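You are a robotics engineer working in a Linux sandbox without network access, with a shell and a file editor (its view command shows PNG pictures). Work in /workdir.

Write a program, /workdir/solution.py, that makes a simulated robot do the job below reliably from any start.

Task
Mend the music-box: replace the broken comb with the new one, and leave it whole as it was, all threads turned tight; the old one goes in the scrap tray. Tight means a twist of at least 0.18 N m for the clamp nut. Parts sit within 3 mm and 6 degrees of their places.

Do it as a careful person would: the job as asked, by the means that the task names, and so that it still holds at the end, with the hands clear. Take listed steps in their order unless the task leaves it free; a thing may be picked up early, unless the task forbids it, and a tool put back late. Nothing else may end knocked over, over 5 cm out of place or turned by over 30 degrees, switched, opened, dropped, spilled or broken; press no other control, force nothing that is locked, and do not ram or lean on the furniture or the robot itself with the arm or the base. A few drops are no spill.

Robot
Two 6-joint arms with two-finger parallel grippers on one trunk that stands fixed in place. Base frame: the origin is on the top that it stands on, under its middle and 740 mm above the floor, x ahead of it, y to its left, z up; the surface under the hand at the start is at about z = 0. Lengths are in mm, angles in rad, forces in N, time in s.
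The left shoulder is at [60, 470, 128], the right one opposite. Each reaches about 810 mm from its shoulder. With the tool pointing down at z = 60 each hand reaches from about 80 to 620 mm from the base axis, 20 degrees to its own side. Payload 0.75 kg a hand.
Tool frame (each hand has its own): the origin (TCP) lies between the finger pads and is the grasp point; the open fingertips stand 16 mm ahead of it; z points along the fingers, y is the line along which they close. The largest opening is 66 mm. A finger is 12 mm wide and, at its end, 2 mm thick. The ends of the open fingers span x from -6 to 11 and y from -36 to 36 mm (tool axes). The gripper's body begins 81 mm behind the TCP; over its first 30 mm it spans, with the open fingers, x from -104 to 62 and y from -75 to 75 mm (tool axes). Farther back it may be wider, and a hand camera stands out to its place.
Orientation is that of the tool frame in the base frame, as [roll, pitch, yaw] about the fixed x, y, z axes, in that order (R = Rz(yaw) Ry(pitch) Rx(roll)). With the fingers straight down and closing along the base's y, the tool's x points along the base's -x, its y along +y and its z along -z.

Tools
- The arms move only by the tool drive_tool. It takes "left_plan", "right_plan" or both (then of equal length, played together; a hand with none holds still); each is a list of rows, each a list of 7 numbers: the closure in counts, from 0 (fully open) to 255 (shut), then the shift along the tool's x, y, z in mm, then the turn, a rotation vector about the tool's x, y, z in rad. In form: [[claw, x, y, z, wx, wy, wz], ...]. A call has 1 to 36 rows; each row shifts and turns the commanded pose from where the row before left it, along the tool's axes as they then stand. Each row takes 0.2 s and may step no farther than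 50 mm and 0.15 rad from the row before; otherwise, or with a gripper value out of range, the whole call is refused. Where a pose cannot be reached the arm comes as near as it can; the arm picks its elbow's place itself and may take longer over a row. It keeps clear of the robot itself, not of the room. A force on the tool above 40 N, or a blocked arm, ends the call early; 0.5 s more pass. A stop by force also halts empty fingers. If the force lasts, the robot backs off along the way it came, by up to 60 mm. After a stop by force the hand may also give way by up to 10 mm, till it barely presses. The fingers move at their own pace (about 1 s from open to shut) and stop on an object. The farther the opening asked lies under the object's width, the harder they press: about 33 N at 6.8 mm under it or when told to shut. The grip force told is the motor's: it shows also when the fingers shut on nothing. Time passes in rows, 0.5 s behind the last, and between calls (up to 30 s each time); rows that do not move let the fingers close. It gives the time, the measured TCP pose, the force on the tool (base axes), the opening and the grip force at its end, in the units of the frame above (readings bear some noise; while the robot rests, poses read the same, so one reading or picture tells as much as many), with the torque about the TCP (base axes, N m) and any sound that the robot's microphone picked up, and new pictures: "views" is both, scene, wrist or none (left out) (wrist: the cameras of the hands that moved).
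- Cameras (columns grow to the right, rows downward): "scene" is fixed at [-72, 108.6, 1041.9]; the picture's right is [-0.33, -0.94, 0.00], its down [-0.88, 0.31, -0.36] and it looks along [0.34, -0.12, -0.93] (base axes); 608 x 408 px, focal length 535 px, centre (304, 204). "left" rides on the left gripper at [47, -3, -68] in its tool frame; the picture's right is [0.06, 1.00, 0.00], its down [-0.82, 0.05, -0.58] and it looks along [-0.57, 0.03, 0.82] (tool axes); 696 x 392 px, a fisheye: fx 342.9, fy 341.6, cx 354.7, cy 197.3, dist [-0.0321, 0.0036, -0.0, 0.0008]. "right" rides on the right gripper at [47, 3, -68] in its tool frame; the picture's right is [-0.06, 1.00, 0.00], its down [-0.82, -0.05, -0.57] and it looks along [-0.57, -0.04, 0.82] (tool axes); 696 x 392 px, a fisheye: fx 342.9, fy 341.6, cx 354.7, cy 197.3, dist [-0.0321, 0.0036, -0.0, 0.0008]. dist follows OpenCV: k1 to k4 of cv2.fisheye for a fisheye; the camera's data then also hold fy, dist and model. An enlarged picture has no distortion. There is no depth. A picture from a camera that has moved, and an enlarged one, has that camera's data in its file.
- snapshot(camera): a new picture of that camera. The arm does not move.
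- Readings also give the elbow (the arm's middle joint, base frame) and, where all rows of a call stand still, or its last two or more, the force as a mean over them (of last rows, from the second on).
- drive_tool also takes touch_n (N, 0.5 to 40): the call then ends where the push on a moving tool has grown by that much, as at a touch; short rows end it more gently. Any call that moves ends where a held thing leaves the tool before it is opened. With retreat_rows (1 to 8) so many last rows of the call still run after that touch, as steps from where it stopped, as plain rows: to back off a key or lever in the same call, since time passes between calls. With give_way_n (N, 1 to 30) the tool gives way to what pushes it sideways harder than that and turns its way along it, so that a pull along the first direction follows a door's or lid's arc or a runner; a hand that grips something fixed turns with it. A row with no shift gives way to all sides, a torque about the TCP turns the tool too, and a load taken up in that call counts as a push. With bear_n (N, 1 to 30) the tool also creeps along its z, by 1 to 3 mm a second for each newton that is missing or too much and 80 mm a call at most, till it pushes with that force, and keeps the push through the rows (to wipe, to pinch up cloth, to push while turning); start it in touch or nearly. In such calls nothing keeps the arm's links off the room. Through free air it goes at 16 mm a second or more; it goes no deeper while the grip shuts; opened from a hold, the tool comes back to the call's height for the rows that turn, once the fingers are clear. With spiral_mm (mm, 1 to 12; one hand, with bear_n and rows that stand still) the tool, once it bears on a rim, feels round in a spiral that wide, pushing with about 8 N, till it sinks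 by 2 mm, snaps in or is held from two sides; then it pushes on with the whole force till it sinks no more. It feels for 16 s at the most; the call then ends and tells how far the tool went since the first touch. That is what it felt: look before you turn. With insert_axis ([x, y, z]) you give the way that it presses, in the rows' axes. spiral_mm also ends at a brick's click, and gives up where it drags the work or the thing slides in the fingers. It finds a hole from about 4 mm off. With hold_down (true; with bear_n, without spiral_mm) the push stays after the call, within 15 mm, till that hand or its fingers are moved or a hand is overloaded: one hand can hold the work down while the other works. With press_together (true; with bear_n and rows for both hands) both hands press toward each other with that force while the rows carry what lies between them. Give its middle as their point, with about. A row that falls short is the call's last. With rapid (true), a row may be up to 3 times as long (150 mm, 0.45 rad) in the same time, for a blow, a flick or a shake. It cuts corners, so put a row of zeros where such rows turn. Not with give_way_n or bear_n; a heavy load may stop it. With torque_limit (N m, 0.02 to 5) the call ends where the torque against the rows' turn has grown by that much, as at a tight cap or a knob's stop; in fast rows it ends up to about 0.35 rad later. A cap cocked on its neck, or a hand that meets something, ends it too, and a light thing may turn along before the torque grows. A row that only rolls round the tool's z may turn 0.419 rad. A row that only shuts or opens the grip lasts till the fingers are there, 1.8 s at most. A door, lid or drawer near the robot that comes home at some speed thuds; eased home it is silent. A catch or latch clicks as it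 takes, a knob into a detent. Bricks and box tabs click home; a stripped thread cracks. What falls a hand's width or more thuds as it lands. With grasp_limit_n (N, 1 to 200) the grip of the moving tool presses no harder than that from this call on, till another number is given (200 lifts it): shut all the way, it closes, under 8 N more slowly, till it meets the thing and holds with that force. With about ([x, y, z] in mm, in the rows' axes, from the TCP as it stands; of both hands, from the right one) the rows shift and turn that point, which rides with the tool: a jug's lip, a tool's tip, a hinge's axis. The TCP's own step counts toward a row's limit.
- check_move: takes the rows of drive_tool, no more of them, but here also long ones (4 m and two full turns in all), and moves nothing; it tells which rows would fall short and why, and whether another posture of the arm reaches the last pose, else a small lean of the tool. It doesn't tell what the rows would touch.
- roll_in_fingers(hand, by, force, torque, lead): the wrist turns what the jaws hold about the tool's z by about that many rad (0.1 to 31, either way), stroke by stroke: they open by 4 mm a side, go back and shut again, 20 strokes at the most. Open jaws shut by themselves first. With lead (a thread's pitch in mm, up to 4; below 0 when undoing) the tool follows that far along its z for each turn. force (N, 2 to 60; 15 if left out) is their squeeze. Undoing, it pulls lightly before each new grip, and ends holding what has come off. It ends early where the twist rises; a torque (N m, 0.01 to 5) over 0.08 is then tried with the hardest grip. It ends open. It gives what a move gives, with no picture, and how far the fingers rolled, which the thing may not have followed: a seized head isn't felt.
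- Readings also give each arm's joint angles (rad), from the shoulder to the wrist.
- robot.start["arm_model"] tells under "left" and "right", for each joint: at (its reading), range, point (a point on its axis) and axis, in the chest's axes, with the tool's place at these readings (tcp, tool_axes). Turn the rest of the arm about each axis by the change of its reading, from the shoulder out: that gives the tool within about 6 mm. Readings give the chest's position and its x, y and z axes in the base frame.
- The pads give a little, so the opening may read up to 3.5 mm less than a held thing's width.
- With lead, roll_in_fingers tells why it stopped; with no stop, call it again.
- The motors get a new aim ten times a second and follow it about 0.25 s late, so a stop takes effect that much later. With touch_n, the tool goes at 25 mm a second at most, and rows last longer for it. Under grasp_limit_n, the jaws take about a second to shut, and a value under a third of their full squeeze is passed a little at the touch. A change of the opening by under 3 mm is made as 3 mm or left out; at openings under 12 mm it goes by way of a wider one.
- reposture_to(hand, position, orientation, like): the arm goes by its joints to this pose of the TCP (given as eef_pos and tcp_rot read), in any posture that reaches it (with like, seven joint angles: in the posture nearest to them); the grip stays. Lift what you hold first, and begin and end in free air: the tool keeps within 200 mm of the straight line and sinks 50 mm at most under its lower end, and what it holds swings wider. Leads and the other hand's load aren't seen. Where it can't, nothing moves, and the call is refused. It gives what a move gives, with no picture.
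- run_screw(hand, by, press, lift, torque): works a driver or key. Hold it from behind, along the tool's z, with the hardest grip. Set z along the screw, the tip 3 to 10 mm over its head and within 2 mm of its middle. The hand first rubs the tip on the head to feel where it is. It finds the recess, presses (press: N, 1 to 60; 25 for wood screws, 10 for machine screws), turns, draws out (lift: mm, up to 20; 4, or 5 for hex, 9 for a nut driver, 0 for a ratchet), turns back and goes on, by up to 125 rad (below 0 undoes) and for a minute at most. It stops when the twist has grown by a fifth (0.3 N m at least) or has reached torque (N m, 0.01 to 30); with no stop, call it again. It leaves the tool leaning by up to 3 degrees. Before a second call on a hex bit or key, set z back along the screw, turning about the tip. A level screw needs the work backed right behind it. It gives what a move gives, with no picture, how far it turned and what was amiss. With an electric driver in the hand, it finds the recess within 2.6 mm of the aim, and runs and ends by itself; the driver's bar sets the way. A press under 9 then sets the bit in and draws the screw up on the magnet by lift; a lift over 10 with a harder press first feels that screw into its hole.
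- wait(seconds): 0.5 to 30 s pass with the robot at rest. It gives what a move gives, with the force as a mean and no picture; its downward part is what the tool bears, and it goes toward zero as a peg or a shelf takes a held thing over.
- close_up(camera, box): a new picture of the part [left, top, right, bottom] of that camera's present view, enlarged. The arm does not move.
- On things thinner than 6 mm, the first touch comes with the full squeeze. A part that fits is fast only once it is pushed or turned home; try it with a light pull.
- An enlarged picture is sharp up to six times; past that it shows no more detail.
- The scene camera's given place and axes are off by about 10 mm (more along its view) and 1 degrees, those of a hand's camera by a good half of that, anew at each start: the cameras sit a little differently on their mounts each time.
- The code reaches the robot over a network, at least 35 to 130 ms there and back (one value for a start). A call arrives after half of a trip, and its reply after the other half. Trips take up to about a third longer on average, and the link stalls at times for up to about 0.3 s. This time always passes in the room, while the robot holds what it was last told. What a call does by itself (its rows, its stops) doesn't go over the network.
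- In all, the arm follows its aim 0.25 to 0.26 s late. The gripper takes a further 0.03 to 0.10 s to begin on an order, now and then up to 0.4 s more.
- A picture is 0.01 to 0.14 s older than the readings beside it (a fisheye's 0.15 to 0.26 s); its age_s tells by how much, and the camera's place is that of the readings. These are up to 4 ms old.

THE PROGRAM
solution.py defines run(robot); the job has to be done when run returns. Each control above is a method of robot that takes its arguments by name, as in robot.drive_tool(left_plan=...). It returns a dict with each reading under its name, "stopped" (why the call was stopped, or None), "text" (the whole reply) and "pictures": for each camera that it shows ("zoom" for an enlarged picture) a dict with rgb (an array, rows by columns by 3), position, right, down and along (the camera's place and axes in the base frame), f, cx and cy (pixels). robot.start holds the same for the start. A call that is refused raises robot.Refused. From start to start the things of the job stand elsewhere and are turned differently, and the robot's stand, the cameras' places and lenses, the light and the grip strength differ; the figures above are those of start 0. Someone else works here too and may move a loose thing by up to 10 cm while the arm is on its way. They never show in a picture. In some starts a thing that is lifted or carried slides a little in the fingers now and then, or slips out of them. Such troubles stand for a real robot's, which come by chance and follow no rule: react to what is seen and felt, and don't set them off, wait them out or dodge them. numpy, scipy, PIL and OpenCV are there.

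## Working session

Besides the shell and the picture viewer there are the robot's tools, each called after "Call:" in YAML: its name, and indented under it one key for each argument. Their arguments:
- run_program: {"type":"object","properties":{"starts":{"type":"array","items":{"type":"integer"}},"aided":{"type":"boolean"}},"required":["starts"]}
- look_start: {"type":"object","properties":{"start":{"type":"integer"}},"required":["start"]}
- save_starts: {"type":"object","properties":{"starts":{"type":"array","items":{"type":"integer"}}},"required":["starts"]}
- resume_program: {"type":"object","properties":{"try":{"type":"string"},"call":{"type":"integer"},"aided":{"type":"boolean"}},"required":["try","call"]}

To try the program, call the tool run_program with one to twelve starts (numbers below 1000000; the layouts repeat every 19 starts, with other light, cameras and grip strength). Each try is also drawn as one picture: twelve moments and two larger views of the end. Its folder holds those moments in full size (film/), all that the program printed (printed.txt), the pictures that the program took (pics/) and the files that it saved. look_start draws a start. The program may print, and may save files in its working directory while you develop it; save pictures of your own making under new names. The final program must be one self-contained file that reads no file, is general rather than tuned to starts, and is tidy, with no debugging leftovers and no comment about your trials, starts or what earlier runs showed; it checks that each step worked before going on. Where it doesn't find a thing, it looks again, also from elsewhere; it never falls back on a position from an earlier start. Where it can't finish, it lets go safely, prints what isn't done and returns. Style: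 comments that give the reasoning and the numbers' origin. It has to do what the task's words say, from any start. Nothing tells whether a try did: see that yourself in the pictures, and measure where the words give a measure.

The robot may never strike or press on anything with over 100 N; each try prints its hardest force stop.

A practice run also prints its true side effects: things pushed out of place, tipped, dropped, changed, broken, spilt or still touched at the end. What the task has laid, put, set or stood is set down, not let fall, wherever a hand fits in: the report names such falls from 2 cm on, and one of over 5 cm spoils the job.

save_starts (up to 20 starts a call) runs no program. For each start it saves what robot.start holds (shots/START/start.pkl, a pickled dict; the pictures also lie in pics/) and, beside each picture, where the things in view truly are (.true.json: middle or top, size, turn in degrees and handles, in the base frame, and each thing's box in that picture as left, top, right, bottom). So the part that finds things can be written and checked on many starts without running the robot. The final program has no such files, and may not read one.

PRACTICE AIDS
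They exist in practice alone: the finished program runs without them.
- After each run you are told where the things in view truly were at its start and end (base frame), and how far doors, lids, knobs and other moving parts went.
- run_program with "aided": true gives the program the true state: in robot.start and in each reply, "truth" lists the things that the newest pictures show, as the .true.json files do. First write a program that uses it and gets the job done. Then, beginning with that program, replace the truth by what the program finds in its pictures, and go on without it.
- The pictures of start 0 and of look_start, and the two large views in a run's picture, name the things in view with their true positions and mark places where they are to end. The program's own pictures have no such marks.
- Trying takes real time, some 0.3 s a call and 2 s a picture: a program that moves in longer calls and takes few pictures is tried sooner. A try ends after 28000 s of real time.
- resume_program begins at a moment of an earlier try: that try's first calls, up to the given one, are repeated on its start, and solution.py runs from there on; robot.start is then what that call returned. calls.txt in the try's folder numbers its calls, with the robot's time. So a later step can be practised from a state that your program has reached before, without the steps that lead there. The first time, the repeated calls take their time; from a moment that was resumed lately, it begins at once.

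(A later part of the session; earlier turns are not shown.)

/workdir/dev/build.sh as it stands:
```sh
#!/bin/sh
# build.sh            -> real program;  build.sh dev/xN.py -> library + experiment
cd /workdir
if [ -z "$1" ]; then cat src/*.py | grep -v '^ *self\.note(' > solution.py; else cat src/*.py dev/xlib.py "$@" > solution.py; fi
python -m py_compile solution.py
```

```bash
cd /workdir && cat src/50_sight.py src/60_handling.py
```

```text
# ---------------------------------------------------------------- keeping track of the things

class Trouble(Exception):
    """A step did not work out."""


# The part of the table that the arms serve, as its middle and its reach along x and y.
TABLE_MIDDLE, TABLE_REACH = np.array([300.0, 0.0, 0.0]), (220, 520)
# Right fits find 60 to 95 % of a thing's edges, wrong ones under half. Glare and shade can cost a right one more,
# so less will do where the thing shows just where it was expected.
SURE, LIKELY = 0.55, 0.4
WIDE = (8, 6, 4, 3, 2, 1.5)


def best_of(fits):
    return max(fits, key=lambda f: f.score)


def laid_flat(place, height):
    return flat(*place[:2, 3], heading_of(place), height)


def facing_as_before(thing, place):
    """A nut looks the same all round, and the bar from both ends. They keep the heading that is nearest to their last."""
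    turned = wrap(heading_of(thing.place) - heading_of(place))
    if isinstance(thing, Nut):
        return place @ flat(0, 0, turned)
    return place @ flat(0, 0, math.pi) if isinstance(thing, Bar) and abs(turned) > math.pi / 2 else place


class World:
    """What is known of the things, and the ways to look at them."""

    def __init__(self, robot):
        readings = dict(robot.start)
        self.left, self.right = self.hands = [Hand(robot, side, readings) for side in ('left', 'right')]
        self.box, self.tray = Box(), Tray()
        self.old, self.new = Comb('broken comb', LESS_RED | DARKER), Comb('new comb', WARMER | DARKER)
        self.bar, self.nuts = Bar(), [Nut(-1), Nut(1)]
        self.things = [self.box, self.tray, self.old, self.new, self.bar, *self.nuts]
        for part in (self.old, self.bar, *self.nuts):
            part.give(self.box, part.seat)

    def model(self, thing):
        return model_of(thing, self.things)

    def load(self, hand):
        return next((thing for thing in self.things if thing.holder is hand), None)

    def check_hold(self, hand):
        part = self.load(hand)
        if part and hand.gap < part.width - 6:
            part.give(None)
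            part.lost_by = hand
            raise Trouble(f'the {part.name} has slipped out of the {hand.side} hand')

    def sweep(self, view, thing, centre, reach, headings, step, doubt):
        """Fits of a thing at the likeliest places in a wide area, best first."""
        sightings = [(view, self.model(thing))]
        starts = scan(*sightings[0], centre, reach, headings, step, most=6)
        return sorted((fit(sightings, start, doubt, WIDE) for _, start in starts), key=lambda f: -f.score)

    def without_others(self, view, thing):
        """Masks the other things on the table, whose many edges could pass for this one's."""
        for other in self.things:
            if other is not thing and other.known and other.holder is None:
                view = view.without(other.place, other.bulk)
        return view

    def hints(self, thing):
        """Where on the table the scene camera may be showing a thing, best first. These places are some 20 mm off."""
        view = self.without_others(View(self.left.call('snapshot', camera='scene')['pictures']['scene']), thing)
        fits = self.sweep(view, thing, TABLE_MIDDLE, TABLE_REACH, np.radians(range(0, 360, 6)), 3.0, [20, 20, 8, 0.015, 0.015, 0.1])
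        return [laid_flat(f.place, 0) for f in fits if f.score > LIKELY]

    def fit_around(self, view, thing, guess, doubt, reach, pivot=(0, 0, 0)):
        """The best fit from the last known place, or from the likeliest places within reach of it."""
        sightings = [(view, self.model(thing))]
        step = max(1.0, max(reach) / 6)
        starts = [start for _, start in search(*sightings[0], thing.place, lattice(reach, [step] * 3), span=2.5, most=2)]
        return best_of(fit(sightings, guess, doubt, WIDE, start, pivot) for start in [thing.place, *starts])

    def look(self, hand):
        """A picture from a hand's camera, with the fingers and their load masked. Measures how the load sits in them."""
        whole = hand.look()
        view, part = hand.without_fingers(whole), self.load(hand)
        if part is None:
            return view
        self.check_hold(hand)
        # A nut stands out in front of the fingers.
        shown = whole if isinstance(part, Nut) else view
        guess, pivot = hand.tool @ part.as_gripped, apply(inverse(part.local), [0, 0, TIP - 5])
        best = self.fit_around(shown, part, guess, part.play, (0, 0, 0), pivot)
        if best.score < SURE + 0.1:
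            slid = self.fit_around(shown, part, part.place, part.play + [3, 3, 3, 0.05, 0.1, 0.05], (6, 6, 6), pivot)
            if slid.score > max(best.score + 0.1, LIKELY):
                best, part.as_gripped = slid, inverse(hand.tool) @ slid.place
        self.note(hand, 'held', part, best)
        if best.score > LIKELY:
            part.place = best.place
        return view.without(part.place, [shrunk(block, -1.5) for block in part.blocks])

    def see(self, hand, thing):
        """Measures where a thing is in a new picture from that hand. Tells whether it was found."""
        view = self.look(hand)
        if thing.holder is None:
            return self.see_standing(hand, thing, view)
        return self.see_standing(hand, thing.holder, view) and self.see_resting(hand, thing, view)

    def see_resting(self, hand, part, view):
        """Fits a part on the box or in the tray."""
        level = tilt_of(part.local) < 0.01
        if part.on_studs:
            # The studs leave it half a millimetre of play, but it may be stuck anywhere up their length.
            tilt = 0.002 if isinstance(part, Nut) else 0.03
            guess = self.box.place @ shift(z=part.raised) @ part.seat
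            best = self.fit_around(view, part, guess, [0.3, 0.3, 4, tilt, tilt, 0.007], (0, 0, 12))
        else:
            doubt = [3, 3, 0.1, 0.002, 0.002, 0.05] if level else [3, 3, 2, 0.04, 0.04, 0.05]
            best = self.fit_around(view, part, part.place, doubt, (12, 12, 0))
        self.note(hand, 'part', part, best)
        if best.score < LIKELY:
            return False
        height = part.local[2, 3]
        part.place = facing_as_before(part, best.place)
        if part.seated or level and not part.on_studs:
            part.local = laid_flat(part.local, part.seat[2, 3] if part.seated else height)
        return True

    def see_standing(self, hand, thing, view):
        """Fits a thing on the table, first where it is expected and then all round there.

        It stands level and at a known height, which tells the readings' error in tilt and height.
        """
        guess = thing.place
        far, askew = hand.doubt()
        best, needed = Fit(guess), SURE
        if hand.anchored_at is not None:
            pivot = apply(inverse(guess), hand.tool[:3, 3])
            best = self.fit_around(view, thing, guess, [far] * 3 + [askew, askew, askew + 0.01], [2 * far, 2 * far, far], pivot)
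            if thing.seen_by is hand and np.linalg.norm(apply(best.place, pivot) - hand.tool[:3, 3]) < 2 * far:
                needed = LIKELY
        if best.score < SURE + 0.1 or thing.seen_by is not hand:
            headings = heading_of(guess) + np.radians([0] if isinstance(thing, Nut) else range(0, 360, 5))
            wide = self.sweep(view, thing, guess[:3, 3], 130, headings, 3.0, [20, 20, 12, askew, askew, 0.1])[0]
            if wide.score > max(best.score + 0.03, SURE):
                best = wide
        self.note(hand, 'see', thing, best)
        if best.score < needed or tilt_of(best.place) > 0.2:
            return False
        seen = facing_as_before(thing, best.place)
        rot, turned = levelling(seen), wrap(heading_of(guess) - heading_of(seen))
        if hand.anchored_at is None and abs(turned) < 0.15:
            # The scene camera's headings are good to a degree or two, better than those of a wrist.
            rot = turn([0, 0, turned]) @ rot
        tcp = hand.tool[:3, 3]
        known = shift(*tcp) @ pose(rot) @ shift(*-tcp) @ seen
        known[2, 3] = guess[2, 3]
        hand.anchor(seen, known)
        view.camera = hand.tool @ hand.mount
        thing.place, thing.seen_by = known, hand
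        return True


# ---------------------------------------------------------------- getting about, taking and putting

# From this height of the TCP a hand's camera takes in most of the box.
OVERVIEW = 200.0
ASIDES = ((0, 0), (0, 70), (0, -70), (-70, 0))
# The corners of the fingertips when they are open for a part.
TIP_SPOTS = np.array([[x, y, TIP] for x in (-8, 12) for y in (-24, 0, 24)], float)


def underside(part):
    """Points on a part's lower faces, 20 mm apart at the most."""
    return np.array([[x, y, block[4]] for block in part.blocks for x in np.linspace(*block[:2], 7) for y in np.linspace(*block[2:4], 3)])


class Handling(World):
    """The moves that every step is made of."""

    def floor_under(self, points, but=None, margin=30.0):
        """The height of what stands under or near each point. The margin covers the readings' error."""
        floor = np.zeros(len(points))
        for thing in self.things:
            if thing is but or thing.local is None or thing.holder is self.box and self.box.local is None:
                continue
            x, y, _ = apply(inverse(thing.place), points).T
            for x0, x1, y0, y1, _, top in thing.bulk:
                near = np.hypot(x - x.clip(x0, x1), y - y.clip(y0, y1)) < margin
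                floor = np.maximum(floor, near * (thing.place[2, 3] + top))
        return floor

    def travel(self, hand, target):
        """Goes to a pose, with the other hand out of the way."""
        for other in self.hands:
            if other is not hand:
                self.rest(other)
        self.go(hand, target)

    def go(self, hand, target):
        """Goes to a pose over whatever lies between. A load is carried slowly and no higher than it must be."""
        part = self.load(hand)
        spots = TIP_SPOTS if part is None else np.r_[TIP_SPOTS, apply(part.local, underside(part))]
        way = hand.way_to(target)
        ends = way[0][2, 3], target[2, 3]
        heights = []
        for place in way:
            points = apply(place, spots)
            # 18 mm allow for the arm's sag and for a comb that droops.
            needed = place[2, 3] + (self.floor_under(points, part) + 18 - points[:, 2]).max()
            heights.append(max(needed, max(ends) if part is None else min(ends)))
        heights = [max(heights[max(k - 1, 0):k + 2]) for k in range(len(way))]
        way = [shift(z=z - place[2, 3]) @ place for z, place in zip(heights, way)] + [target]
        way = [hand.as_read(hand.within_reach(place)) for place in (way if part else way[:-2:2] + way[-2:])]
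        stopped = hand.drive(way, *((21.0, 0.115) if part else (45.0, 0.14)))
        self.check_hold(hand)
        if stopped:
            raise Trouble(f'the {hand.side} arm was stopped on its way')

    def rest(self, hand):
        """Takes a hand out to its own side, clear of the other arm and of the scene camera's view."""
        target = downward([360, hand.shoulder[1], 250], math.pi)
        if np.linalg.norm(hand.read[:3, 3] - target[:3, 3]) > 40:
            self.go(hand, target)

    def hover_over(self, hand, point, heading, aside=(0, 0)):
        """The fingers leave the view clear from under the camera to 80 mm behind the TCP."""
        target = shift(*aside) @ downward([*point[:2], OVERVIEW], heading) @ shift(25)
        # The leaflet stands at the back of the table.
        target[0, 3] = np.clip(target[0, 3], 150, 400)
        self.travel(hand, target)

    def find(self, hand, thing):
        """Sees a thing from where the hand is, or else from above and from round about."""
        if self.see(hand, thing):
            return
        heading = heading_of(hand.tool)
        for aside in ASIDES:
            self.hover_over(hand, thing.place[:3, 3], heading, aside)
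            if self.see(hand, thing):
                return
        thing.lost_by = hand
        raise Trouble(f'the {thing.name} is not where it was')

    def locate(self, thing):
        """Finds a thing anywhere on the table: a hand looks where the scene camera hints at it, and then all over."""
        for hand in self.hands:
            self.rest(hand)
        thing.give(None, np.eye(4))
        everywhere = [flat(x, y, 0) for y in (-400, -250, -100, 100, 250, 400) for x in (220, 400)]
        for guess in self.hints(thing)[:3] + everywhere:
            hand = min(self.hands, key=lambda h: h.distance(guess[:3, 3]))
            thing.place, thing.seen_by = guess, None
            self.hover_over(hand, guess[:3, 3], hand.bearing(guess[:3, 3]) + math.pi)
            if self.see_standing(hand, thing, self.without_others(self.look(hand), thing)):
                thing.lost_by = None
                return
        thing.lost_by = hand
        raise Trouble(f'the {thing.name} is nowhere to be seen')

    def retrieve(self, part):
        """Finds a part that has got away, at any of the heights where it can have come to lie."""
        hand, last = part.lost_by, part.place
        part.give(None)
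        headings = heading_of(last) + np.radians([0] if isinstance(part, Nut) else range(0, 360, 5))
        heading = heading_of(hand.tool)
        for aside in ASIDES:
            self.hover_over(hand, last[:3, 3], heading, aside)
            view, floors = self.look(hand), [(None, 0.0)]
            for holder, heights in ((self.tray, [TRAY_FLOOR]), (self.box, [PLATE[5], BED[5], BAR_SEAT[2, 3], 60, STUD_TOP])):
                if np.linalg.norm((holder.place - last)[:2, 3]) < 260 and self.see_standing(hand, holder, view):
                    floors += [(holder, height) for height in heights]
            for other in self.things:
                if other is not part and other.known and type(other) is type(part):
                    view = view.without(other.place, other.blocks)
            best = best_of(self.sweep(view, part, [*last[:2, 3], height], 110, headings, 2.0, [10, 10, 6, 0.1, 0.1, 0.1])[0]
                           for _, height in floors)
            self.note(hand, 'fallen', part, best)
            if best.score > SURE:
                self.settle(part, facing_as_before(part, best.place), floors)
                part.seen_by, part.lost_by = hand, None
                return
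        self.locate(part)

    def settle(self, part, place, floors):
        """Works out what a part that was seen at this place lies on."""
        holder, height = min(floors, key=lambda floor: abs(floor[1] - place[2, 3]))
        if height < PLATE[5]:
            inside = np.all(np.abs(apply(inverse(self.tray.place), place[:3, 3])[:2]) < [TRAY[1], TRAY[3]])
            holder, height = (self.tray, TRAY_FLOOR) if inside else (None, 0.0)
        if tilt_of(place) < 0.07 and abs(place[2, 3] - height) < 6:
            place = laid_flat(place, height)
        elif holder is None:
            # It leans on something.
            holder = min((self.box, self.tray), key=lambda thing: np.linalg.norm((thing.place - place)[:2, 3]))
        part.give(holder, place if holder is None else inverse(holder.place) @ place)

    def line_up(self, hand, thing, aim, miss, rounds=6):
        """Brings the hand to the pose aim(), looking at the thing after each move, till miss() is under 1 or the rounds are up."""
        for _ in range(12):
            self.find(hand, thing)
            target = aim()
            if hand.strain(target) > 1.06:
                raise Trouble(f"the {thing.name} is out of the {hand.side} hand's reach")
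            off = as_twist(inverse(target) @ hand.tool)
            if np.linalg.norm(off[:2]) > 20 or abs(off[2]) > 50 or abs(off[5]) > 0.2:
                self.travel(hand, shift(z=30) @ target)
                continue
            rounds -= 1
            # The demands ease as the rounds go by.
            if miss(off) < 1 + 0.1 * (5 - rounds) or rounds < 0:
                return
            # Each approach scatters anew, so a small error is only made up in part.
            hand.approach(target, 1.0 if np.linalg.norm(off[:3]) > 3 else 0.7)
        raise Trouble(f'the {hand.side} hand does not get to the {thing.name}')

    def reach_for(self, hand, part, grip):
        """Puts the open fingers round a part."""
        hand.open_to(part.width + 11)
        first_look = part.place @ grip
        if part.on_studs and not isinstance(part, Nut):
            # Seen along its length the box only tells where it is by its end, so the first look is from out there.
            first_look = first_look @ shift(120 - abs(grip[0, 3]))
        if np.linalg.norm((first_look - hand.tool)[:2, 3]) > 40 or part.holder is None:
            self.travel(hand, shift(z=(OVERVIEW if part.holder else 150) - first_look[2, 3]) @ first_look)
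        # A comb's ledge is come at from outside.
        stand_off = shift(6 if isinstance(part, Comb) else 0, 0, -15)
        self.line_up(hand, part, lambda: part.place @ grip @ stand_off,
                     lambda off: np.abs(off / [1.5, 1.0, 4, 0.02, 0.02, 0.3 if isinstance(part, Nut) else 0.015]).max())
        if isinstance(part, Comb):
            self.nestle(hand, part, grip)
            return
        for gain in (1.0, 0.6):
            high = (hand.tool - part.place @ grip)[2, 3]
            if high > 1.2:
                hand.nudge(z=-gain * high, step=3)
        self.note(hand, 'down', part, as_twist(inverse(part.place @ grip) @ hand.tool))

    def nestle(self, hand, comb, grip):
        """Slides a finger's flank up to the teeth's plate. The tips stay off the table: touching, they would jam."""
        hand.creep(comb.place @ grip @ shift(5, 0, -2.5), step=3)
        for attempt in range(4):
            if not self.see(hand, comb):
                raise Trouble(f'the {comb.name} does not show between the fingers')
            off = as_twist(inverse(comb.place @ grip) @ hand.tool)
            self.note(hand, 'nestle', comb, off)
            if attempt and off[0] < 0.7 and abs(off[1]) < 2.2 and -1.3 < off[2] < 0.9:
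                return
            hand.creep(comb.place @ grip @ shift(-1.5), step=2)

    def shut_on(self, hand, part):
        """Grips a part, and measures how it sits in the fingers."""
        hand.open_to(0)
        gap = hand.gap
        if abs(gap - part.width) > 2.5:
            self.let_go(hand, part)
            raise Trouble(f'the jaws shut to {gap:.1f} mm on the {part.name}')
        part.give(hand)
        if isinstance(part, Nut):
            part.local = pose(inverse(part.grips[0])[:3, :3], [0, 0, part.local[2, 3]])
        part.as_gripped = part.local
        self.look(hand)

    def take(self, hand, part, grip):
        """Picks a part up, clear of the studs. A comb that hangs badly is put back while it is still low."""
        self.reach_for(hand, part, grip)
        holder, place = part.holder, part.place
        height = max(STUD_TOP + 8 - place[2, 3], 16) if holder is self.box else 16
        self.shut_on(hand, part)
        self.lift(hand, 12)
        self.look(hand)
        # A comb that is pinched on its ledge hangs within a degree or two, and the jaws read within 0.7 mm.
        askew = np.abs(turn_vector(part.local @ grip))
        if isinstance(part, Comb) and (max(askew[1:]) > 0.055 or abs(hand.gap - part.width) > 0.85):
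            self.set_down(hand, place, holder)
            raise Trouble(f'the {part.name} does not hang well in the fingers')
        self.lift(hand, height - 12)

    def lift(self, hand, height):
        hand.creep(shift(z=height) @ hand.tool, step=2.5)
        self.check_hold(hand)

    def let_go(self, hand, part):
        """Opens the jaws and takes them up and away."""
        hand.open_to(part.width + 12)
        hand.creep(hand.tool @ shift(3 if isinstance(part, Comb) else 0, 0, -6), step=3)
        hand.nudge(z=26, step=9)

    def foot(self, hand):
        """The height of the load's underside where the fingers hold it."""
        part = self.load(hand)
        return apply(part.place, apply(inverse(part.local), [0, 0, TIP]) * [1, 1, 0])[2]

    def lower(self, hand, height):
        """Goes down till the load's foot is at that height, or meets something. Tells whether it met something."""
        for _ in range(3):
            way = self.foot(hand) - height
            if way < 0.6:
                break
            # 6 N lie just over what the joints' friction adds to the reading during a steady descent.
            stopped = hand.nudge(z=-way, step=1.0, touch_n=6.0)
            self.check_hold(hand)
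            if stopped:
                return True
        return False

    def set_down(self, hand, place, holder=None):
        """Lowers the load from just above onto its place, and lets go."""
        part = self.load(hand)
        for _ in range(3):
            # The joints' friction can pass for a touch; a real one comes at about the right height.
            self.lower(hand, place[2, 3] - 15)
            if self.foot(hand) < place[2, 3] + 5:
                break
        self.note(hand, 'set down', part, np.array([self.foot(hand) - place[2, 3]]))
        lies = laid_flat(part.place, place[2, 3])
        part.give(holder)
        part.place, part.seen_by = lies, hand
        self.let_go(hand, part)

    def ways(self, part, places):
        """The hands and grips that serve a part at all these places, easiest first."""
        options = [(max(hand.strain(place @ grip) for place in places), hand, grip) for hand in self.hands for grip in part.grips]
        return [(hand, grip) for strain, hand, grip in sorted(options, key=lambda option: option[0]) if strain < 1]

    def free_spot(self, part, ways, onward=None):
        """The nearest place on the bare table to which one of these hands and grips can take a part, with that way.

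        From there it must be possible to take the part to one of the onward places.
        """
        now = part.place
        spots = [flat(x, y, heading_of(now) + turned) for x in range(110, 331, 20) for y in range(-400, 401, 20)
                 for turned in np.radians(range(-180, 180, 20))]
        spots.sort(key=lambda spot: np.linalg.norm((spot - now)[:2, 3]) + 60 * abs(wrap(heading_of(spot) - heading_of(now))))
        outline = np.concatenate([underside(part), *(apply(grip, TIP_SPOTS) for grip in part.grips)])
        for margin, ease in ((40, 0.92), (25, 0.97)):
            for spot in spots:
                points, tcps = apply(spot, outline), apply(spot, [grip[:3, 3] for grip in part.grips])
                # The gripper reaches 105 mm from the TCP, and must keep off the trunk, the arms' feet and the leaflet.
                if np.hypot(*tcps[:, :2].T).min() < 175 or tcps[:, 0].max() > 300 or points[:, 0].max() > 350:
                    continue
                able = [(hand, grip) for hand, grip in ways if hand.strain(spot @ grip) < ease]
                if not able or min(hand.distance(tcp) for hand in self.hands for tcp in tcps) < 200:
                    continue
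                if self.floor_under(points, part, margin).any():
                    continue
                if onward is None or any(hand.strain(spot @ grip) < ease for place in onward for hand, grip in self.ways(part, [spot, place])):
                    return spot, *able[0]
        raise Trouble(f'there is no room to put the {part.name} down')

    def put_at(self, hand, spot):
        part = self.load(hand)
        self.travel(hand, shift(z=22) @ spot @ inverse(part.local))
        self.set_down(hand, spot)
        self.find(hand, part)

    def lay_aside(self, part, onward):
        spot, hand, grip = self.free_spot(part, self.ways(part, [part.place]), onward)
        self.take(hand, part, grip)
        self.put_at(hand, spot)

    def bring(self, part, places):
        """Takes a part in a hand and grip that serve for one of these places; if none does, by way of the table."""
        def options():
            return [(*way, place) for place in places for way in self.ways(part, [part.place, place])]
        if not options():
            self.lay_aside(part, places)
        if not options():
            raise Trouble(f"the {part.name} is out of the hands' reach")
        hand, grip, place = min(options(), key=lambda o: max(o[0].strain(o[2] @ o[1]), o[0].strain(part.place @ o[1])))
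        self.take(hand, part, grip)
        return hand, grip, place

    def free_hands(self):
        """Sets down what a hand still holds, and gets empty fingers clear of what they were at."""
        for hand in self.hands:
            part = self.load(hand)
            if part:
                grip = inverse(part.local)
                self.put_at(hand, self.free_spot(part, [(hand, grip)])[0])
            elif hand.tool[2, 3] < 120:
                hand.open_to(36)
                hand.nudge(z=30, step=6)

    def recover(self):
        self.free_hands()
        for thing in self.things:
            if thing.lost_by:
                self.retrieve(thing) if isinstance(thing, Part) else self.locate(thing)
```

```bash
cd /workdir && cat src/70_job.py; cat dev/xlib.py dev/x9.py dev/lg.sh dev/cp.sh dev/dv.py
```

```text
# ---------------------------------------------------------------- the job

# The thread's pitch, and how far a nut travels on it.
PITCH, THREAD = 1.0, 6.0
# A stroke of the wrist runs from this roll to its opposite.
STROKE = 2.3
# The 0.18 N m asked for and a third more, as the reckoned torque is rough. The pads slip at about 0.35 N m, and
# they then walk off the nut, so they must not be asked for that much.
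TIGHT = 0.24
ATTEMPTS = 6


class Job(Handling):

    def get_ready(self):
        """Finds everything before anything is taken apart."""
        for hand in self.hands:
            self.rest(hand)
        for hand in self.hands:
            if not hand.calibrated:
                hand.calibrate()
        for thing in (self.box, self.tray, self.new):
            if not thing.known:
                self.locate(thing)

    def way_to_nut(self, nut):
        ways = self.ways(nut, [nut.place, self.box.place @ nut.rest])
        if not ways:
            raise Trouble(f"the {nut.name} is out of the hands' reach")
        return ways[0]

    def regrip(self, hand, nut, roll):
        """Takes a new grip on a nut at that roll of the wrist."""
        hand.open_to(nut.width + 12)
        hand.roll(roll - hand.roll_for(hand.read))
        off = (nut.place @ nut.grips[0] - hand.tool)[:3, 3]
        self.note(hand, 'regrip', nut, off)
        # The jaws centre themselves on the nut, so only a larger drift is made up.
        if np.abs(off).max() > 2.5:
            hand.creep(shift(*0.7 * off) @ hand.tool, step=2)
        hand.open_to(0)
        if abs(hand.gap - nut.width) > 2.5:
            raise Trouble(f'the jaws shut to {hand.gap:.1f} mm on the {nut.name}')

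    def stroke(self, hand, nut, roll, **options):
        """Turns a nut till the wrist is at that roll. Tells how far it went and whether the torque stopped it."""
        start = hand.roll_for(hand.read)
        stopped = hand.roll(roll - start, rise=PITCH * (roll - start) / math.tau, **options)
        turned = hand.roll_for(hand.read) - start
        nut.local = shift(z=PITCH * turned / math.tau) @ nut.local
        self.note(hand, 'stroke', nut, np.r_[turned, nut.raised, hand.gap])
        if hand.gap < nut.width - 4 or stopped and 'torque' not in stopped:
            raise Trouble(f'the fingers have come off the {nut.name}')
        return abs(turned), bool(stopped)

    def comes_off(self, hand):
        """Pulls at a nut, with too little force to move the box."""
        start = hand.read[2, 3]
        for pulls in range(1, 7):
            hand.nudge(z=3, step=1.5)
            self.note(hand, 'pull', self.box, np.r_[hand.read[2, 3] - start])
            if hand.read[2, 3] - start > 3:
                return True
            if hand.reading('force')[2] < -17:
                break
        hand.nudge(z=-3 * pulls + 3, step=3)
        return False

    def unscrew(self, hand, nut):
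        """Turns a nut off its stud, and ends holding it."""
        for _ in range(15):
            self.regrip(hand, nut, -STROKE)
            if nut.raised > THREAD - 1:
                # A nut that is pressed down sticks at the end of its thread.
                hand.nudge(z=3)
            self.stroke(hand, nut, STROKE, **({'torque_limit': TIGHT} if nut.raised > THREAD - 1 else {}))
            if nut.raised > THREAD + 0.3 and self.comes_off(hand):
                nut.give(hand, inverse(nut.grips[0]))
                nut.as_gripped = nut.local
                self.lift(hand, 10)
                return
        raise Trouble(f'the {nut.name} does not come off')

    def take_off(self, nut):
        if nut.holder is not self.box or nut.local[2, 3] < BED[5] - 5:
            return
        hand, grip = self.way_to_nut(nut)
        if nut.on_studs:
            self.reach_for(hand, nut, grip)
            self.unscrew(hand, nut)
        else:
            self.take(hand, nut, grip)

        def over_rest(height):
            return shift(z=height) @ self.box.place @ nut.rest @ inverse(nut.local)
        self.travel(hand, over_rest(50))
        self.line_up(hand, self.box, lambda: over_rest(12), lambda off: np.abs(off / [3, 3, 5, 0.03, 0.03, 0.3]).max())
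        self.set_down(hand, self.box.place @ nut.rest, self.box)
        self.find(hand, nut)

    def take_off_bar(self):
        if self.bar.holder is self.box:
            self.lay_aside(self.bar, [self.box.place @ BAR_SEAT])

    def scrap(self):
        comb = self.old
        if comb.holder is not self.tray or tilt_of(comb.local) > 0.1:
            spots = [flat(0, 0, turned, TRAY_FLOOR) @ shift(0, 5) for turned in (0, math.pi)]
            hand, grip, place = self.bring(comb, [self.tray.place @ spot for spot in spots])
            # The fingers need room at the end where they hold it.
            spot = inverse(self.tray.place) @ place @ shift(-7 * np.sign(grip[0, 3]))

            def over_tray(height):
                return shift(z=height) @ self.tray.place @ spot @ inverse(comb.local)
            self.travel(hand, over_tray(65) @ shift(45))
            self.line_up(hand, self.tray, lambda: over_tray(35), lambda off: np.abs(off / [4, 4, 8, 0.04, 0.04, 0.05]).max())
            self.set_down(hand, self.tray.place @ spot, self.tray)
            self.find(hand, comb)

    def hole_miss(self, part):
        """How far the worse of a held part's holes is from its stud."""
        holes = np.array([[end * STUD_X, STUD_Y, part.seat[2, 3]] for end in (-1, 1)])
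        if isinstance(part, Nut):
            holes = part.seat[None, :3, 3]
        now = apply(inverse(self.box.place) @ part.place @ inverse(part.seat), holes)
        self.note(part.holder, 'holes', part, (now - holes).ravel())
        return np.linalg.norm((now - holes)[:, :2], axis=1).max()

    def thread_on(self, hand, part, height, slack):
        """Lowers the held part over the studs, till it is within slack of that height.

        The holes leave half a millimetre, and the pictures can be off by one more. What sight leaves over is found by feel.
        """
        def hover():
            return self.box.place @ shift(z=STUD_TOP + 4 - part.seat[2, 3]) @ part.seat @ inverse(part.local)

        def is_down():
            self.find(hand, self.box)
            return self.hole_miss(part) < 2.5 and part.place[2, 3] < height + slack

        for _ in range(3):
            self.line_up(hand, self.box, hover, lambda off: max(self.hole_miss(part) / 0.7, abs(off[2]) / 2.5))
            for _ in range(2):
                self.lower(hand, height - 4)
                if not height + slack < self.foot(hand) < STUD_TOP - 4:
                    break
            if is_down():
                return
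            hand.feel_down()
            if is_down():
                return
            self.lift(hand, STUD_TOP + 8 - self.foot(hand))
        raise Trouble(f'the {part.name} does not go onto the studs')

    def mount(self, part):
        if not part.seated:
            hand, grip, seat = self.bring(part, [self.box.place @ part.seat])
            self.travel(hand, shift(z=96 - seat[2, 3]) @ seat @ inverse(part.local) @ shift(120 - abs(grip[0, 3])))
            self.thread_on(hand, part, part.seat[2, 3], 3.5)
            part.give(self.box, part.seat)
            self.let_go(hand, part)
            self.find(hand, part)
        if not part.seated:
            raise Trouble(f'the {part.name} is not right down on its seat')

    def screw_down(self, hand, nut):
        """Turns a nut in till the torque stops the hand."""
        for _ in range(12):
            self.regrip(hand, nut, STROKE)
            # A stop comes a quarter of a second late, so the last turn is made slowly.
            if self.stroke(hand, nut, -STROKE, step=0.15 if nut.raised < 1.6 else 0.35, torque_limit=TIGHT)[1]:
                return
        raise Trouble(f'the {nut.name} does not get tight')

    def screw_on(self, nut):
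        if nut.on_studs:
            hand, grip = self.way_to_nut(nut)
        else:
            hand, grip, seat = self.bring(nut, [self.box.place @ nut.seat])
            self.travel(hand, shift(z=28) @ seat @ inverse(nut.local))
            self.thread_on(hand, nut, nut.seat[2, 3] + THREAD, 1.2)
            nut.give(self.box, shift(z=THREAD) @ nut.seat)
            # The first stroke starts from where the wrist is, so that the thread has caught before the jaws open.
            self.stroke(hand, nut, -STROKE, step=0.3, torque_limit=TIGHT)
            self.screw_down(hand, nut)
            self.let_go(hand, nut)
        # It is tight if it is seen on its seat, and a new, well centred grip meets the torque at once.
        for _ in range(4):
            self.travel(hand, shift(z=25) @ nut.place @ grip)
            self.reach_for(hand, nut, grip)
            seated = nut.seated
            hand.open_to(0)
            turned, stopped = self.stroke(hand, nut, hand.roll_for(hand.read) - 0.7, step=0.06, torque_limit=TIGHT)
            if not stopped:
                self.screw_down(hand, nut)
            self.let_go(hand, nut)
            if stopped and seated:
                return
        raise Trouble(f'the {nut.name} does not go down to the bar')

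    def steps(self):
        return [('find the box, the tray and the new comb', self.get_ready),
                *[(f'take off the {nut.name}', functools.partial(self.take_off, nut)) for nut in self.nuts],
                ('take off the clamp bar', self.take_off_bar),
                ('put the broken comb in the scrap tray', self.scrap),
                ('fit the new comb', functools.partial(self.mount, self.new)),
                ('put back the clamp bar', functools.partial(self.mount, self.bar)),
                *[(f'tighten the {nut.name}', functools.partial(self.screw_on, nut)) for nut in self.nuts[::-1]]]

    def persist(self, step):
        """Each step starts from what is known of the things, so after a mishap it can be tried anew. Tells whether it got done."""
        for attempt in range(ATTEMPTS):
            try:
                if attempt:
                    self.recover()
                step()
                return True
            except (Trouble, self.left.robot.Refused) as trouble:
                print(f'Trouble: {trouble}.')
        return False

    def withdraw(self):
        """Leaves the hands empty and clear of the work."""
        for _ in range(3):
            try:
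                self.free_hands()
                for hand in self.hands:
                    self.rest(hand)
                return
            except (Trouble, self.left.robot.Refused) as trouble:
                print(f'Trouble: {trouble}.')


def run(robot):
    job = Job(robot)
    to_do = job.steps()
    while to_do and job.persist(to_do[0][1]):
        to_do.pop(0)
    job.withdraw()
    print('Not done: ' + '; '.join(name for name, _ in to_do) + '.' if to_do else 'The music-box is mended.')

import pickle,sys
np.set_printoptions(precision=2,suppress=True,linewidth=220)
def things(r):
    d={}
    for t in r.get('truth',[]): d.setdefault(t['name'],[]).append(t)
    return d
def true_place(T,name,k=0):
    t=T[name][k];return flat(t['centre'][0],t['centre'][1],math.radians(t['yaw']),t['foot_top_z'][0])
def six(m): return np.r_[m[:3,3],turn_vector(m)*57.3]
def diff(a,b): return np.r_[a[:3,3]-b[:3,3],turn_vector(a[:3,:3]@b[:3,:3].T)*57.3]
LOG=open('log.txt','w')
def log(*a): LOG.write(' '.join(map(str,a))+'\n');LOG.flush()
def say(h,tag,p=log):
    p(f"{tag} t={h.readings['time']} tool={h.tool[:3,3]} F={h.reading('force')} T={h.reading('wrist_torque')} gap={h.gap} gf={h.reading('grasp_force')} stop={h.readings['stopped']}")
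META=[]
def dump(): pickle.dump(META,open('meta.pkl','wb'))
def state(w):
    who=lambda x: None if x is None else x.side if isinstance(x,Hand) else 'box' if isinstance(x,Box) else 'tray'
    return [(who(t.holder),t.local,who(t.seen_by),getattr(t,'as_gripped',None)) for t in w.things]
def restore(w,st):
    W={None:None,'tray':w.tray,'box':w.box,'left':w.left,'right':w.right}
    for t,(h,l,s,g) in zip(w.things,st): t.holder=W[h];t.local=l;t.seen_by=W[s];t.as_gripped=g
class Counted:
    def __init__(s,robot,n=0): s.r=robot;s.n=n;s.start=robot.start;s.Refused=robot.Refused
    def __getattr__(s,k):
        f=getattr(s.r,k)
        def g(**a):
            s.n+=1;r=f(**a)
            extra=[l for l in r['text'].split('\n') if l and not l.startswith(('stops so far','left_','right_','time','chest','left joints','right joints','Picture','picture'))]
            if k not in('snapshot','close_up') and extra: log('   [%d %s]'%(s.n,k),' | '.join(extra).replace('the commanded pose','CP').replace('the force on the tool changed by as much as was asked','TOUCH')[:170])
            return r
        return g
def checkpoint(name,w,**extra):
    r=w.left.robot
    d=dict(n=r.n,st={k:v for k,v in w.left.readings.items() if k!='pictures'},hands=[{k:v for k,v in vars(h).items() if k not in('robot','readings')} for h in w.hands],things=state(w),extra=extra)
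    pickle.dump(d,open(f'cp_{name}.pkl','wb'));log('CHECKPOINT',name,r.n)
def begin(robot,cls):
    if 'CP' in globals():
        import base64;d=pickle.loads(base64.b64decode(CP));robot=Counted(robot,d['n']);st=d['st'];st.update(robot.start);robot.start=st
        w=cls(robot);restore(w,d['things'])
        for h,v in zip(w.hands,d['hands']):vars(h).update(v)
        return w,d['extra']
    return cls(Counted(robot)),{}
def tr(h,*names,p=log):
    p('   truth',[(t['name'],t['centre'],t['yaw'],t['tilt']) for t in h.readings.get('truth',[]) if any(n in t['name'] for n in names) and 'centre' in t])
_hlook=Hand.look
def _l(h):
    v=_hlook(h);META.append(dict(n=h.robot.n,side=h.side,pic=v.picture,camera=v.camera,clear=np.packbits(h.without_fingers(v).clear),tool=h.tool,read=h.read,mount=h.mount,gap=h.gap,truth=h.readings.get('truth'),fits=[]));return v
Hand.look=_l

def _note(w,h,tag,t,f):
    if not isinstance(f,Fit):
        log(f'  {tag} {t.name}',f if tag!='nestle' and tag!='down' else f*[1,1,1,57,57,57],'F',h.reading('force'),'T',h.reading('wrist_torque'),'z',round(h.tool[2,3],1));return
    META[-1]['things']=state(w);META[-1]['fits'].append((w.things.index(t),f.place,f.score))
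    head=f'  #{len(META)-1} t={h.readings["time"]:.0f} {tag} {h.side[0]} {t.name} {f.score:.2f} n={f.count}'
    if tag=='held':
        g=min(t.grips,key=lambda g:np.linalg.norm(six(g@t.local)))
        log(head,six(inverse(g)@inverse(f.place)@h.tool).round(1),'gap',h.gap)
    elif tag=='fallen': log(head,six(f.place).round(1));tr(h,t.name.split()[-1])
    elif tag=='part': log(head,six(inverse(w.box.place@t.seat)@f.place).round(1))
    else: log(head,'d',diff(inverse(f.place)@h.tool,inverse(t.place)@h.tool).round(1),'tcp',(inverse(f.place)@h.tool)[:3,3].round(1),'sp',(f.spread[:3]).round(2))
World.note=_note
import traceback,builtins
def run(robot):
    w,X=begin(robot,Job);steps=w.steps()
    def p(*a):
        builtins.print(f'[{k}@{w.left.robot.n}]',*a);log('!!!!',*a)
    globals()['print']=p
    try:
        for k,(name,step) in enumerate(steps):
            if k<X.get('k',0): continue
            checkpoint(str(k),w,k=k);log('=====',k,name)
            if not w.persist(step): print('GAVE UP');break
            tr(w.left,'comb','bar','nut','box')
        else: print('DONE')
        w.withdraw()
    except Exception as e:
        print('CRASH',repr(e));log(traceback.format_exc())
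    finally: dump()
#!/bin/sh
# lg.sh RUN FROM TO : compact log of steps FROM..TO
awk "/===== $2/{p=1} /===== $(($3+1))/{p=0} p" /workdir/runs/$1/log.txt | sed 's/music-box/box/; s/clamp //; s/   */ /g; s/\[ /[/g; s/ sp \[.*//; s/stops so far: [0-9]*, the hardest at [0-9]* N//; s/-0\. /0 /g; s/\. / /g' | grep -vE '^ truth|^CHECK|^ \[[0-9]+ [a-z_]+\] *$' | cut -c1-160
#!/bin/sh
# cp.sh runs/NNN/cp_x.pkl : append the checkpoint to solution.py
python - "$1" <<'P'
import sys,base64,pickle
b=open(sys.argv[1],'rb').read();open('/workdir/solution.py','a').write('\nCP=%r\n'%base64.b64encode(b));print('resume at call',pickle.loads(b)['n'])
P
import sys,glob,pickle,json
sys.path.insert(0,'/workdir/dev')
for _f in sorted(glob.glob('/workdir/src/*.py')): exec(compile(open(_f).read(),_f,'exec'))
from mont import mont
np.set_printoptions(precision=2,suppress=True,linewidth=200)
def load(f):
    c=json.load(open(f[:-4]+'.json'));c['rgb']=cv2.imread(f)[...,::-1].copy();return c
def metas():
    for f in sorted(glob.glob('runs/009_start*/meta.pkl')):
        yield int(f.split('start')[1].split('/')[0]),pickle.load(open(f,'rb'))
def draw(view,items,scale=2,crop=None,text='',gamma=1.0):
    im=view.picture['rgb'][...,::-1].copy()
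    if gamma!=1: im=(255*(im/255.)**gamma).astype(np.uint8)
    im[view.clear==0]=im[view.clear==0]*.8+np.array([40,0,0])
    im=cv2.resize(im,None,fx=scale,fy=scale,interpolation=cv2.INTER_CUBIC)
    for model,place in items:
        e=model(view.eye(place))
        if not len(e): continue
        at,n=view.trace(place,e);off,fd=view.find_edges(at,n,e.kind,1.5);sh=view.shows(at)
        for u,o,f,s in zip(at,off,fd,sh):
            if s: cv2.circle(im,tuple(int(round(v*16)) for v in (u+.5)*scale-.5),int(16*max(1,scale*.6)),(0,255,0) if f and abs(o)<1 else (255,0,255),-1,cv2.LINE_AA,4)
    if crop: im=im[int(crop[1]*scale):int(crop[3]*scale),int(crop[0]*scale):int(crop[2]*scale)].copy()
    cv2.putText(im,text,(4,16),0,.5,(255,0,0),2)
    return im
def true_place(T,name,k=0):
    t=T[name][k];return flat(t['centre'][0],t['centre'][1],math.radians(t['yaw']),t['foot_top_z'][0])
def meta(run):
    out=[]
    for x in pickle.load(open(f'runs/{run}/meta.pkl','rb')):
        v=View(x['pic'],x['camera']);v.clear=np.unpackbits(x['clear'])[:v.clear.size].reshape(v.clear.shape);x['view']=v;out.append(x)
    return out
def six(m): return np.r_[m[:3,3],turn_vector(m)*57.3]
def mkthings(comb='old',bar=True,nuts=(-1,1),parked=()):
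    box=Thing('box',box_edges,[BED,*WORKS]);box.local=np.eye(4);T=[box]
    if comb:
        c=Thing('comb',functools.partial(comb_edges,LESS_RED|DARKER if comb=='old' else WARMER|DARKER),[COMB_BACK,COMB_TEETH]);c.give(box,COMB_SEAT);T.append(c)
    if bar:
        c=Thing('bar',bar_edges,[BAR]);c.give(box,BAR_SEAT);T.append(c)
    for e in nuts:
        c=Thing('nut',nut_edges,[NUT]);c.give(box,NUT_SEATS[e]);T.append(c)
    return T

def getp(k):
    return globals()[k] if isinstance(k,str) else globals()[k[0]][k[1]]
def setp(k,v):
    if isinstance(k,str): globals()[k]=v;return
    b=list(globals()[k[0]]);b[k[1]]=v
    if len(k)>2: b[k[2]]=-v
    globals()[k[0]]=tuple(b)
def bundle(items,free,reaches=(3,2,1.5,1.5),doubt=(20,20,20,.06,.06,.06)):
    """items: [views,model,place]; dims are module constants"""
    nud=np.diag([.01]*3+[1e-4]*3);nf=len(free)
    for reach in reaches:
        H=np.eye(nf)*.05;g=np.zeros(nf);keep=[];tot=good=0;ss=[]
        for vs,m,p in items:
            R=[]
            for v in vs:
                eye=v.eye(p);e0=m(eye);sel=v.shows(v.seen(p,e0.points));e=e0[sel]
                if len(e)<5: continue
                at,n=v.trace(p,e);off,fd=v.find_edges(at,n,e.kind,reach)
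                Jp=np.stack([((v.seen(p@twist(k),e.points)-at)*n).sum(1)/k.sum() for k in nud],1);Jd=[]
                for k in free:
                    o=getp(k);setp(k,o+1e-5);e1=m(eye);setp(k,o)
                    Jd.append(((v.seen(p,e1.points[sel])-at)*n).sum(1)/1e-5 if len(e1)==len(e0) else np.zeros(len(e)))
                R.append((Jp,np.array(Jd).T,off,fd,fd*e.weight/(1+(off/(.35*reach))**2)**2))
            Jp,Jd,off,fd,w=(np.concatenate(c) for c in zip(*R))
            A=Jp.T@(w[:,None]*Jp)+np.diag(np.array(doubt)**-2.)*.5;B=Jp.T@(w[:,None]*Jd);b=Jp.T@(w*off)
            H+=Jd.T@(w[:,None]*Jd)-B.T@np.linalg.solve(A,B);g+=Jd.T@(w*off)-B.T@np.linalg.solve(A,b)
            keep.append((A,B,b));tot+=len(off);good+=(fd&(abs(off)<1)).sum();ss+=list(abs(off[fd]))
        d=np.linalg.solve(H,g)
        for k,x in zip(free,d):setp(k,getp(k)+x)
        for it,k in zip(items,keep): it[2]=it[2]@twist(np.linalg.solve(k[0],k[2]-k[1]@d))
        print(reach,round(good/tot,3),round(np.median(ss),3),{str(k):round(float(getp(k)),2) for k in free})
class _R:
    def __init__(s): s.start=pickle.load(open('/workdir/shots/0/start.pkl','rb'))
def world(x):
    w=World(_R())
    for t,(h,l,*_) in zip(w.things,x['things']): t.holder={None:None,'tray':w.tray,'box':w.box,'left':w.left,'right':w.right}[h];t.local=l
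    class H: place=x['tool']
    for t in w.things:
        if t.holder is getattr(w,x['side']): t.holder=H
    return w
def show(run,idx,scale=1.,crop=None,gamma=1.):
    M=meta(run);out=[]
    for i in idx:
        if i>=len(M): continue
        x=M[i];items=[];v=x['view']
        if 'things' in x:
            w=world(x);items=[(w.model(w.things[k]),p) for k,p,_ in x['fits']]
        out.append(draw(v,items,scale,crop,text=f"{run} #{i} "+' '.join(f'{s:.2f}' for *_,s in x['fits']),gamma=gamma))
    return out
```

```bash
cd /workdir && dev/build.sh dev/x9.py && echo ok && df -h . | tail -1 && du -sh runs && nproc && free -g
```

```text
ok
/dev/vda        252G  3.3G   78G   5% /
1.8G	runs
2
               total        used        free      shared  buff/cache   available
Mem:               3           0           3           0           0           3
Swap:              0           0           0
```

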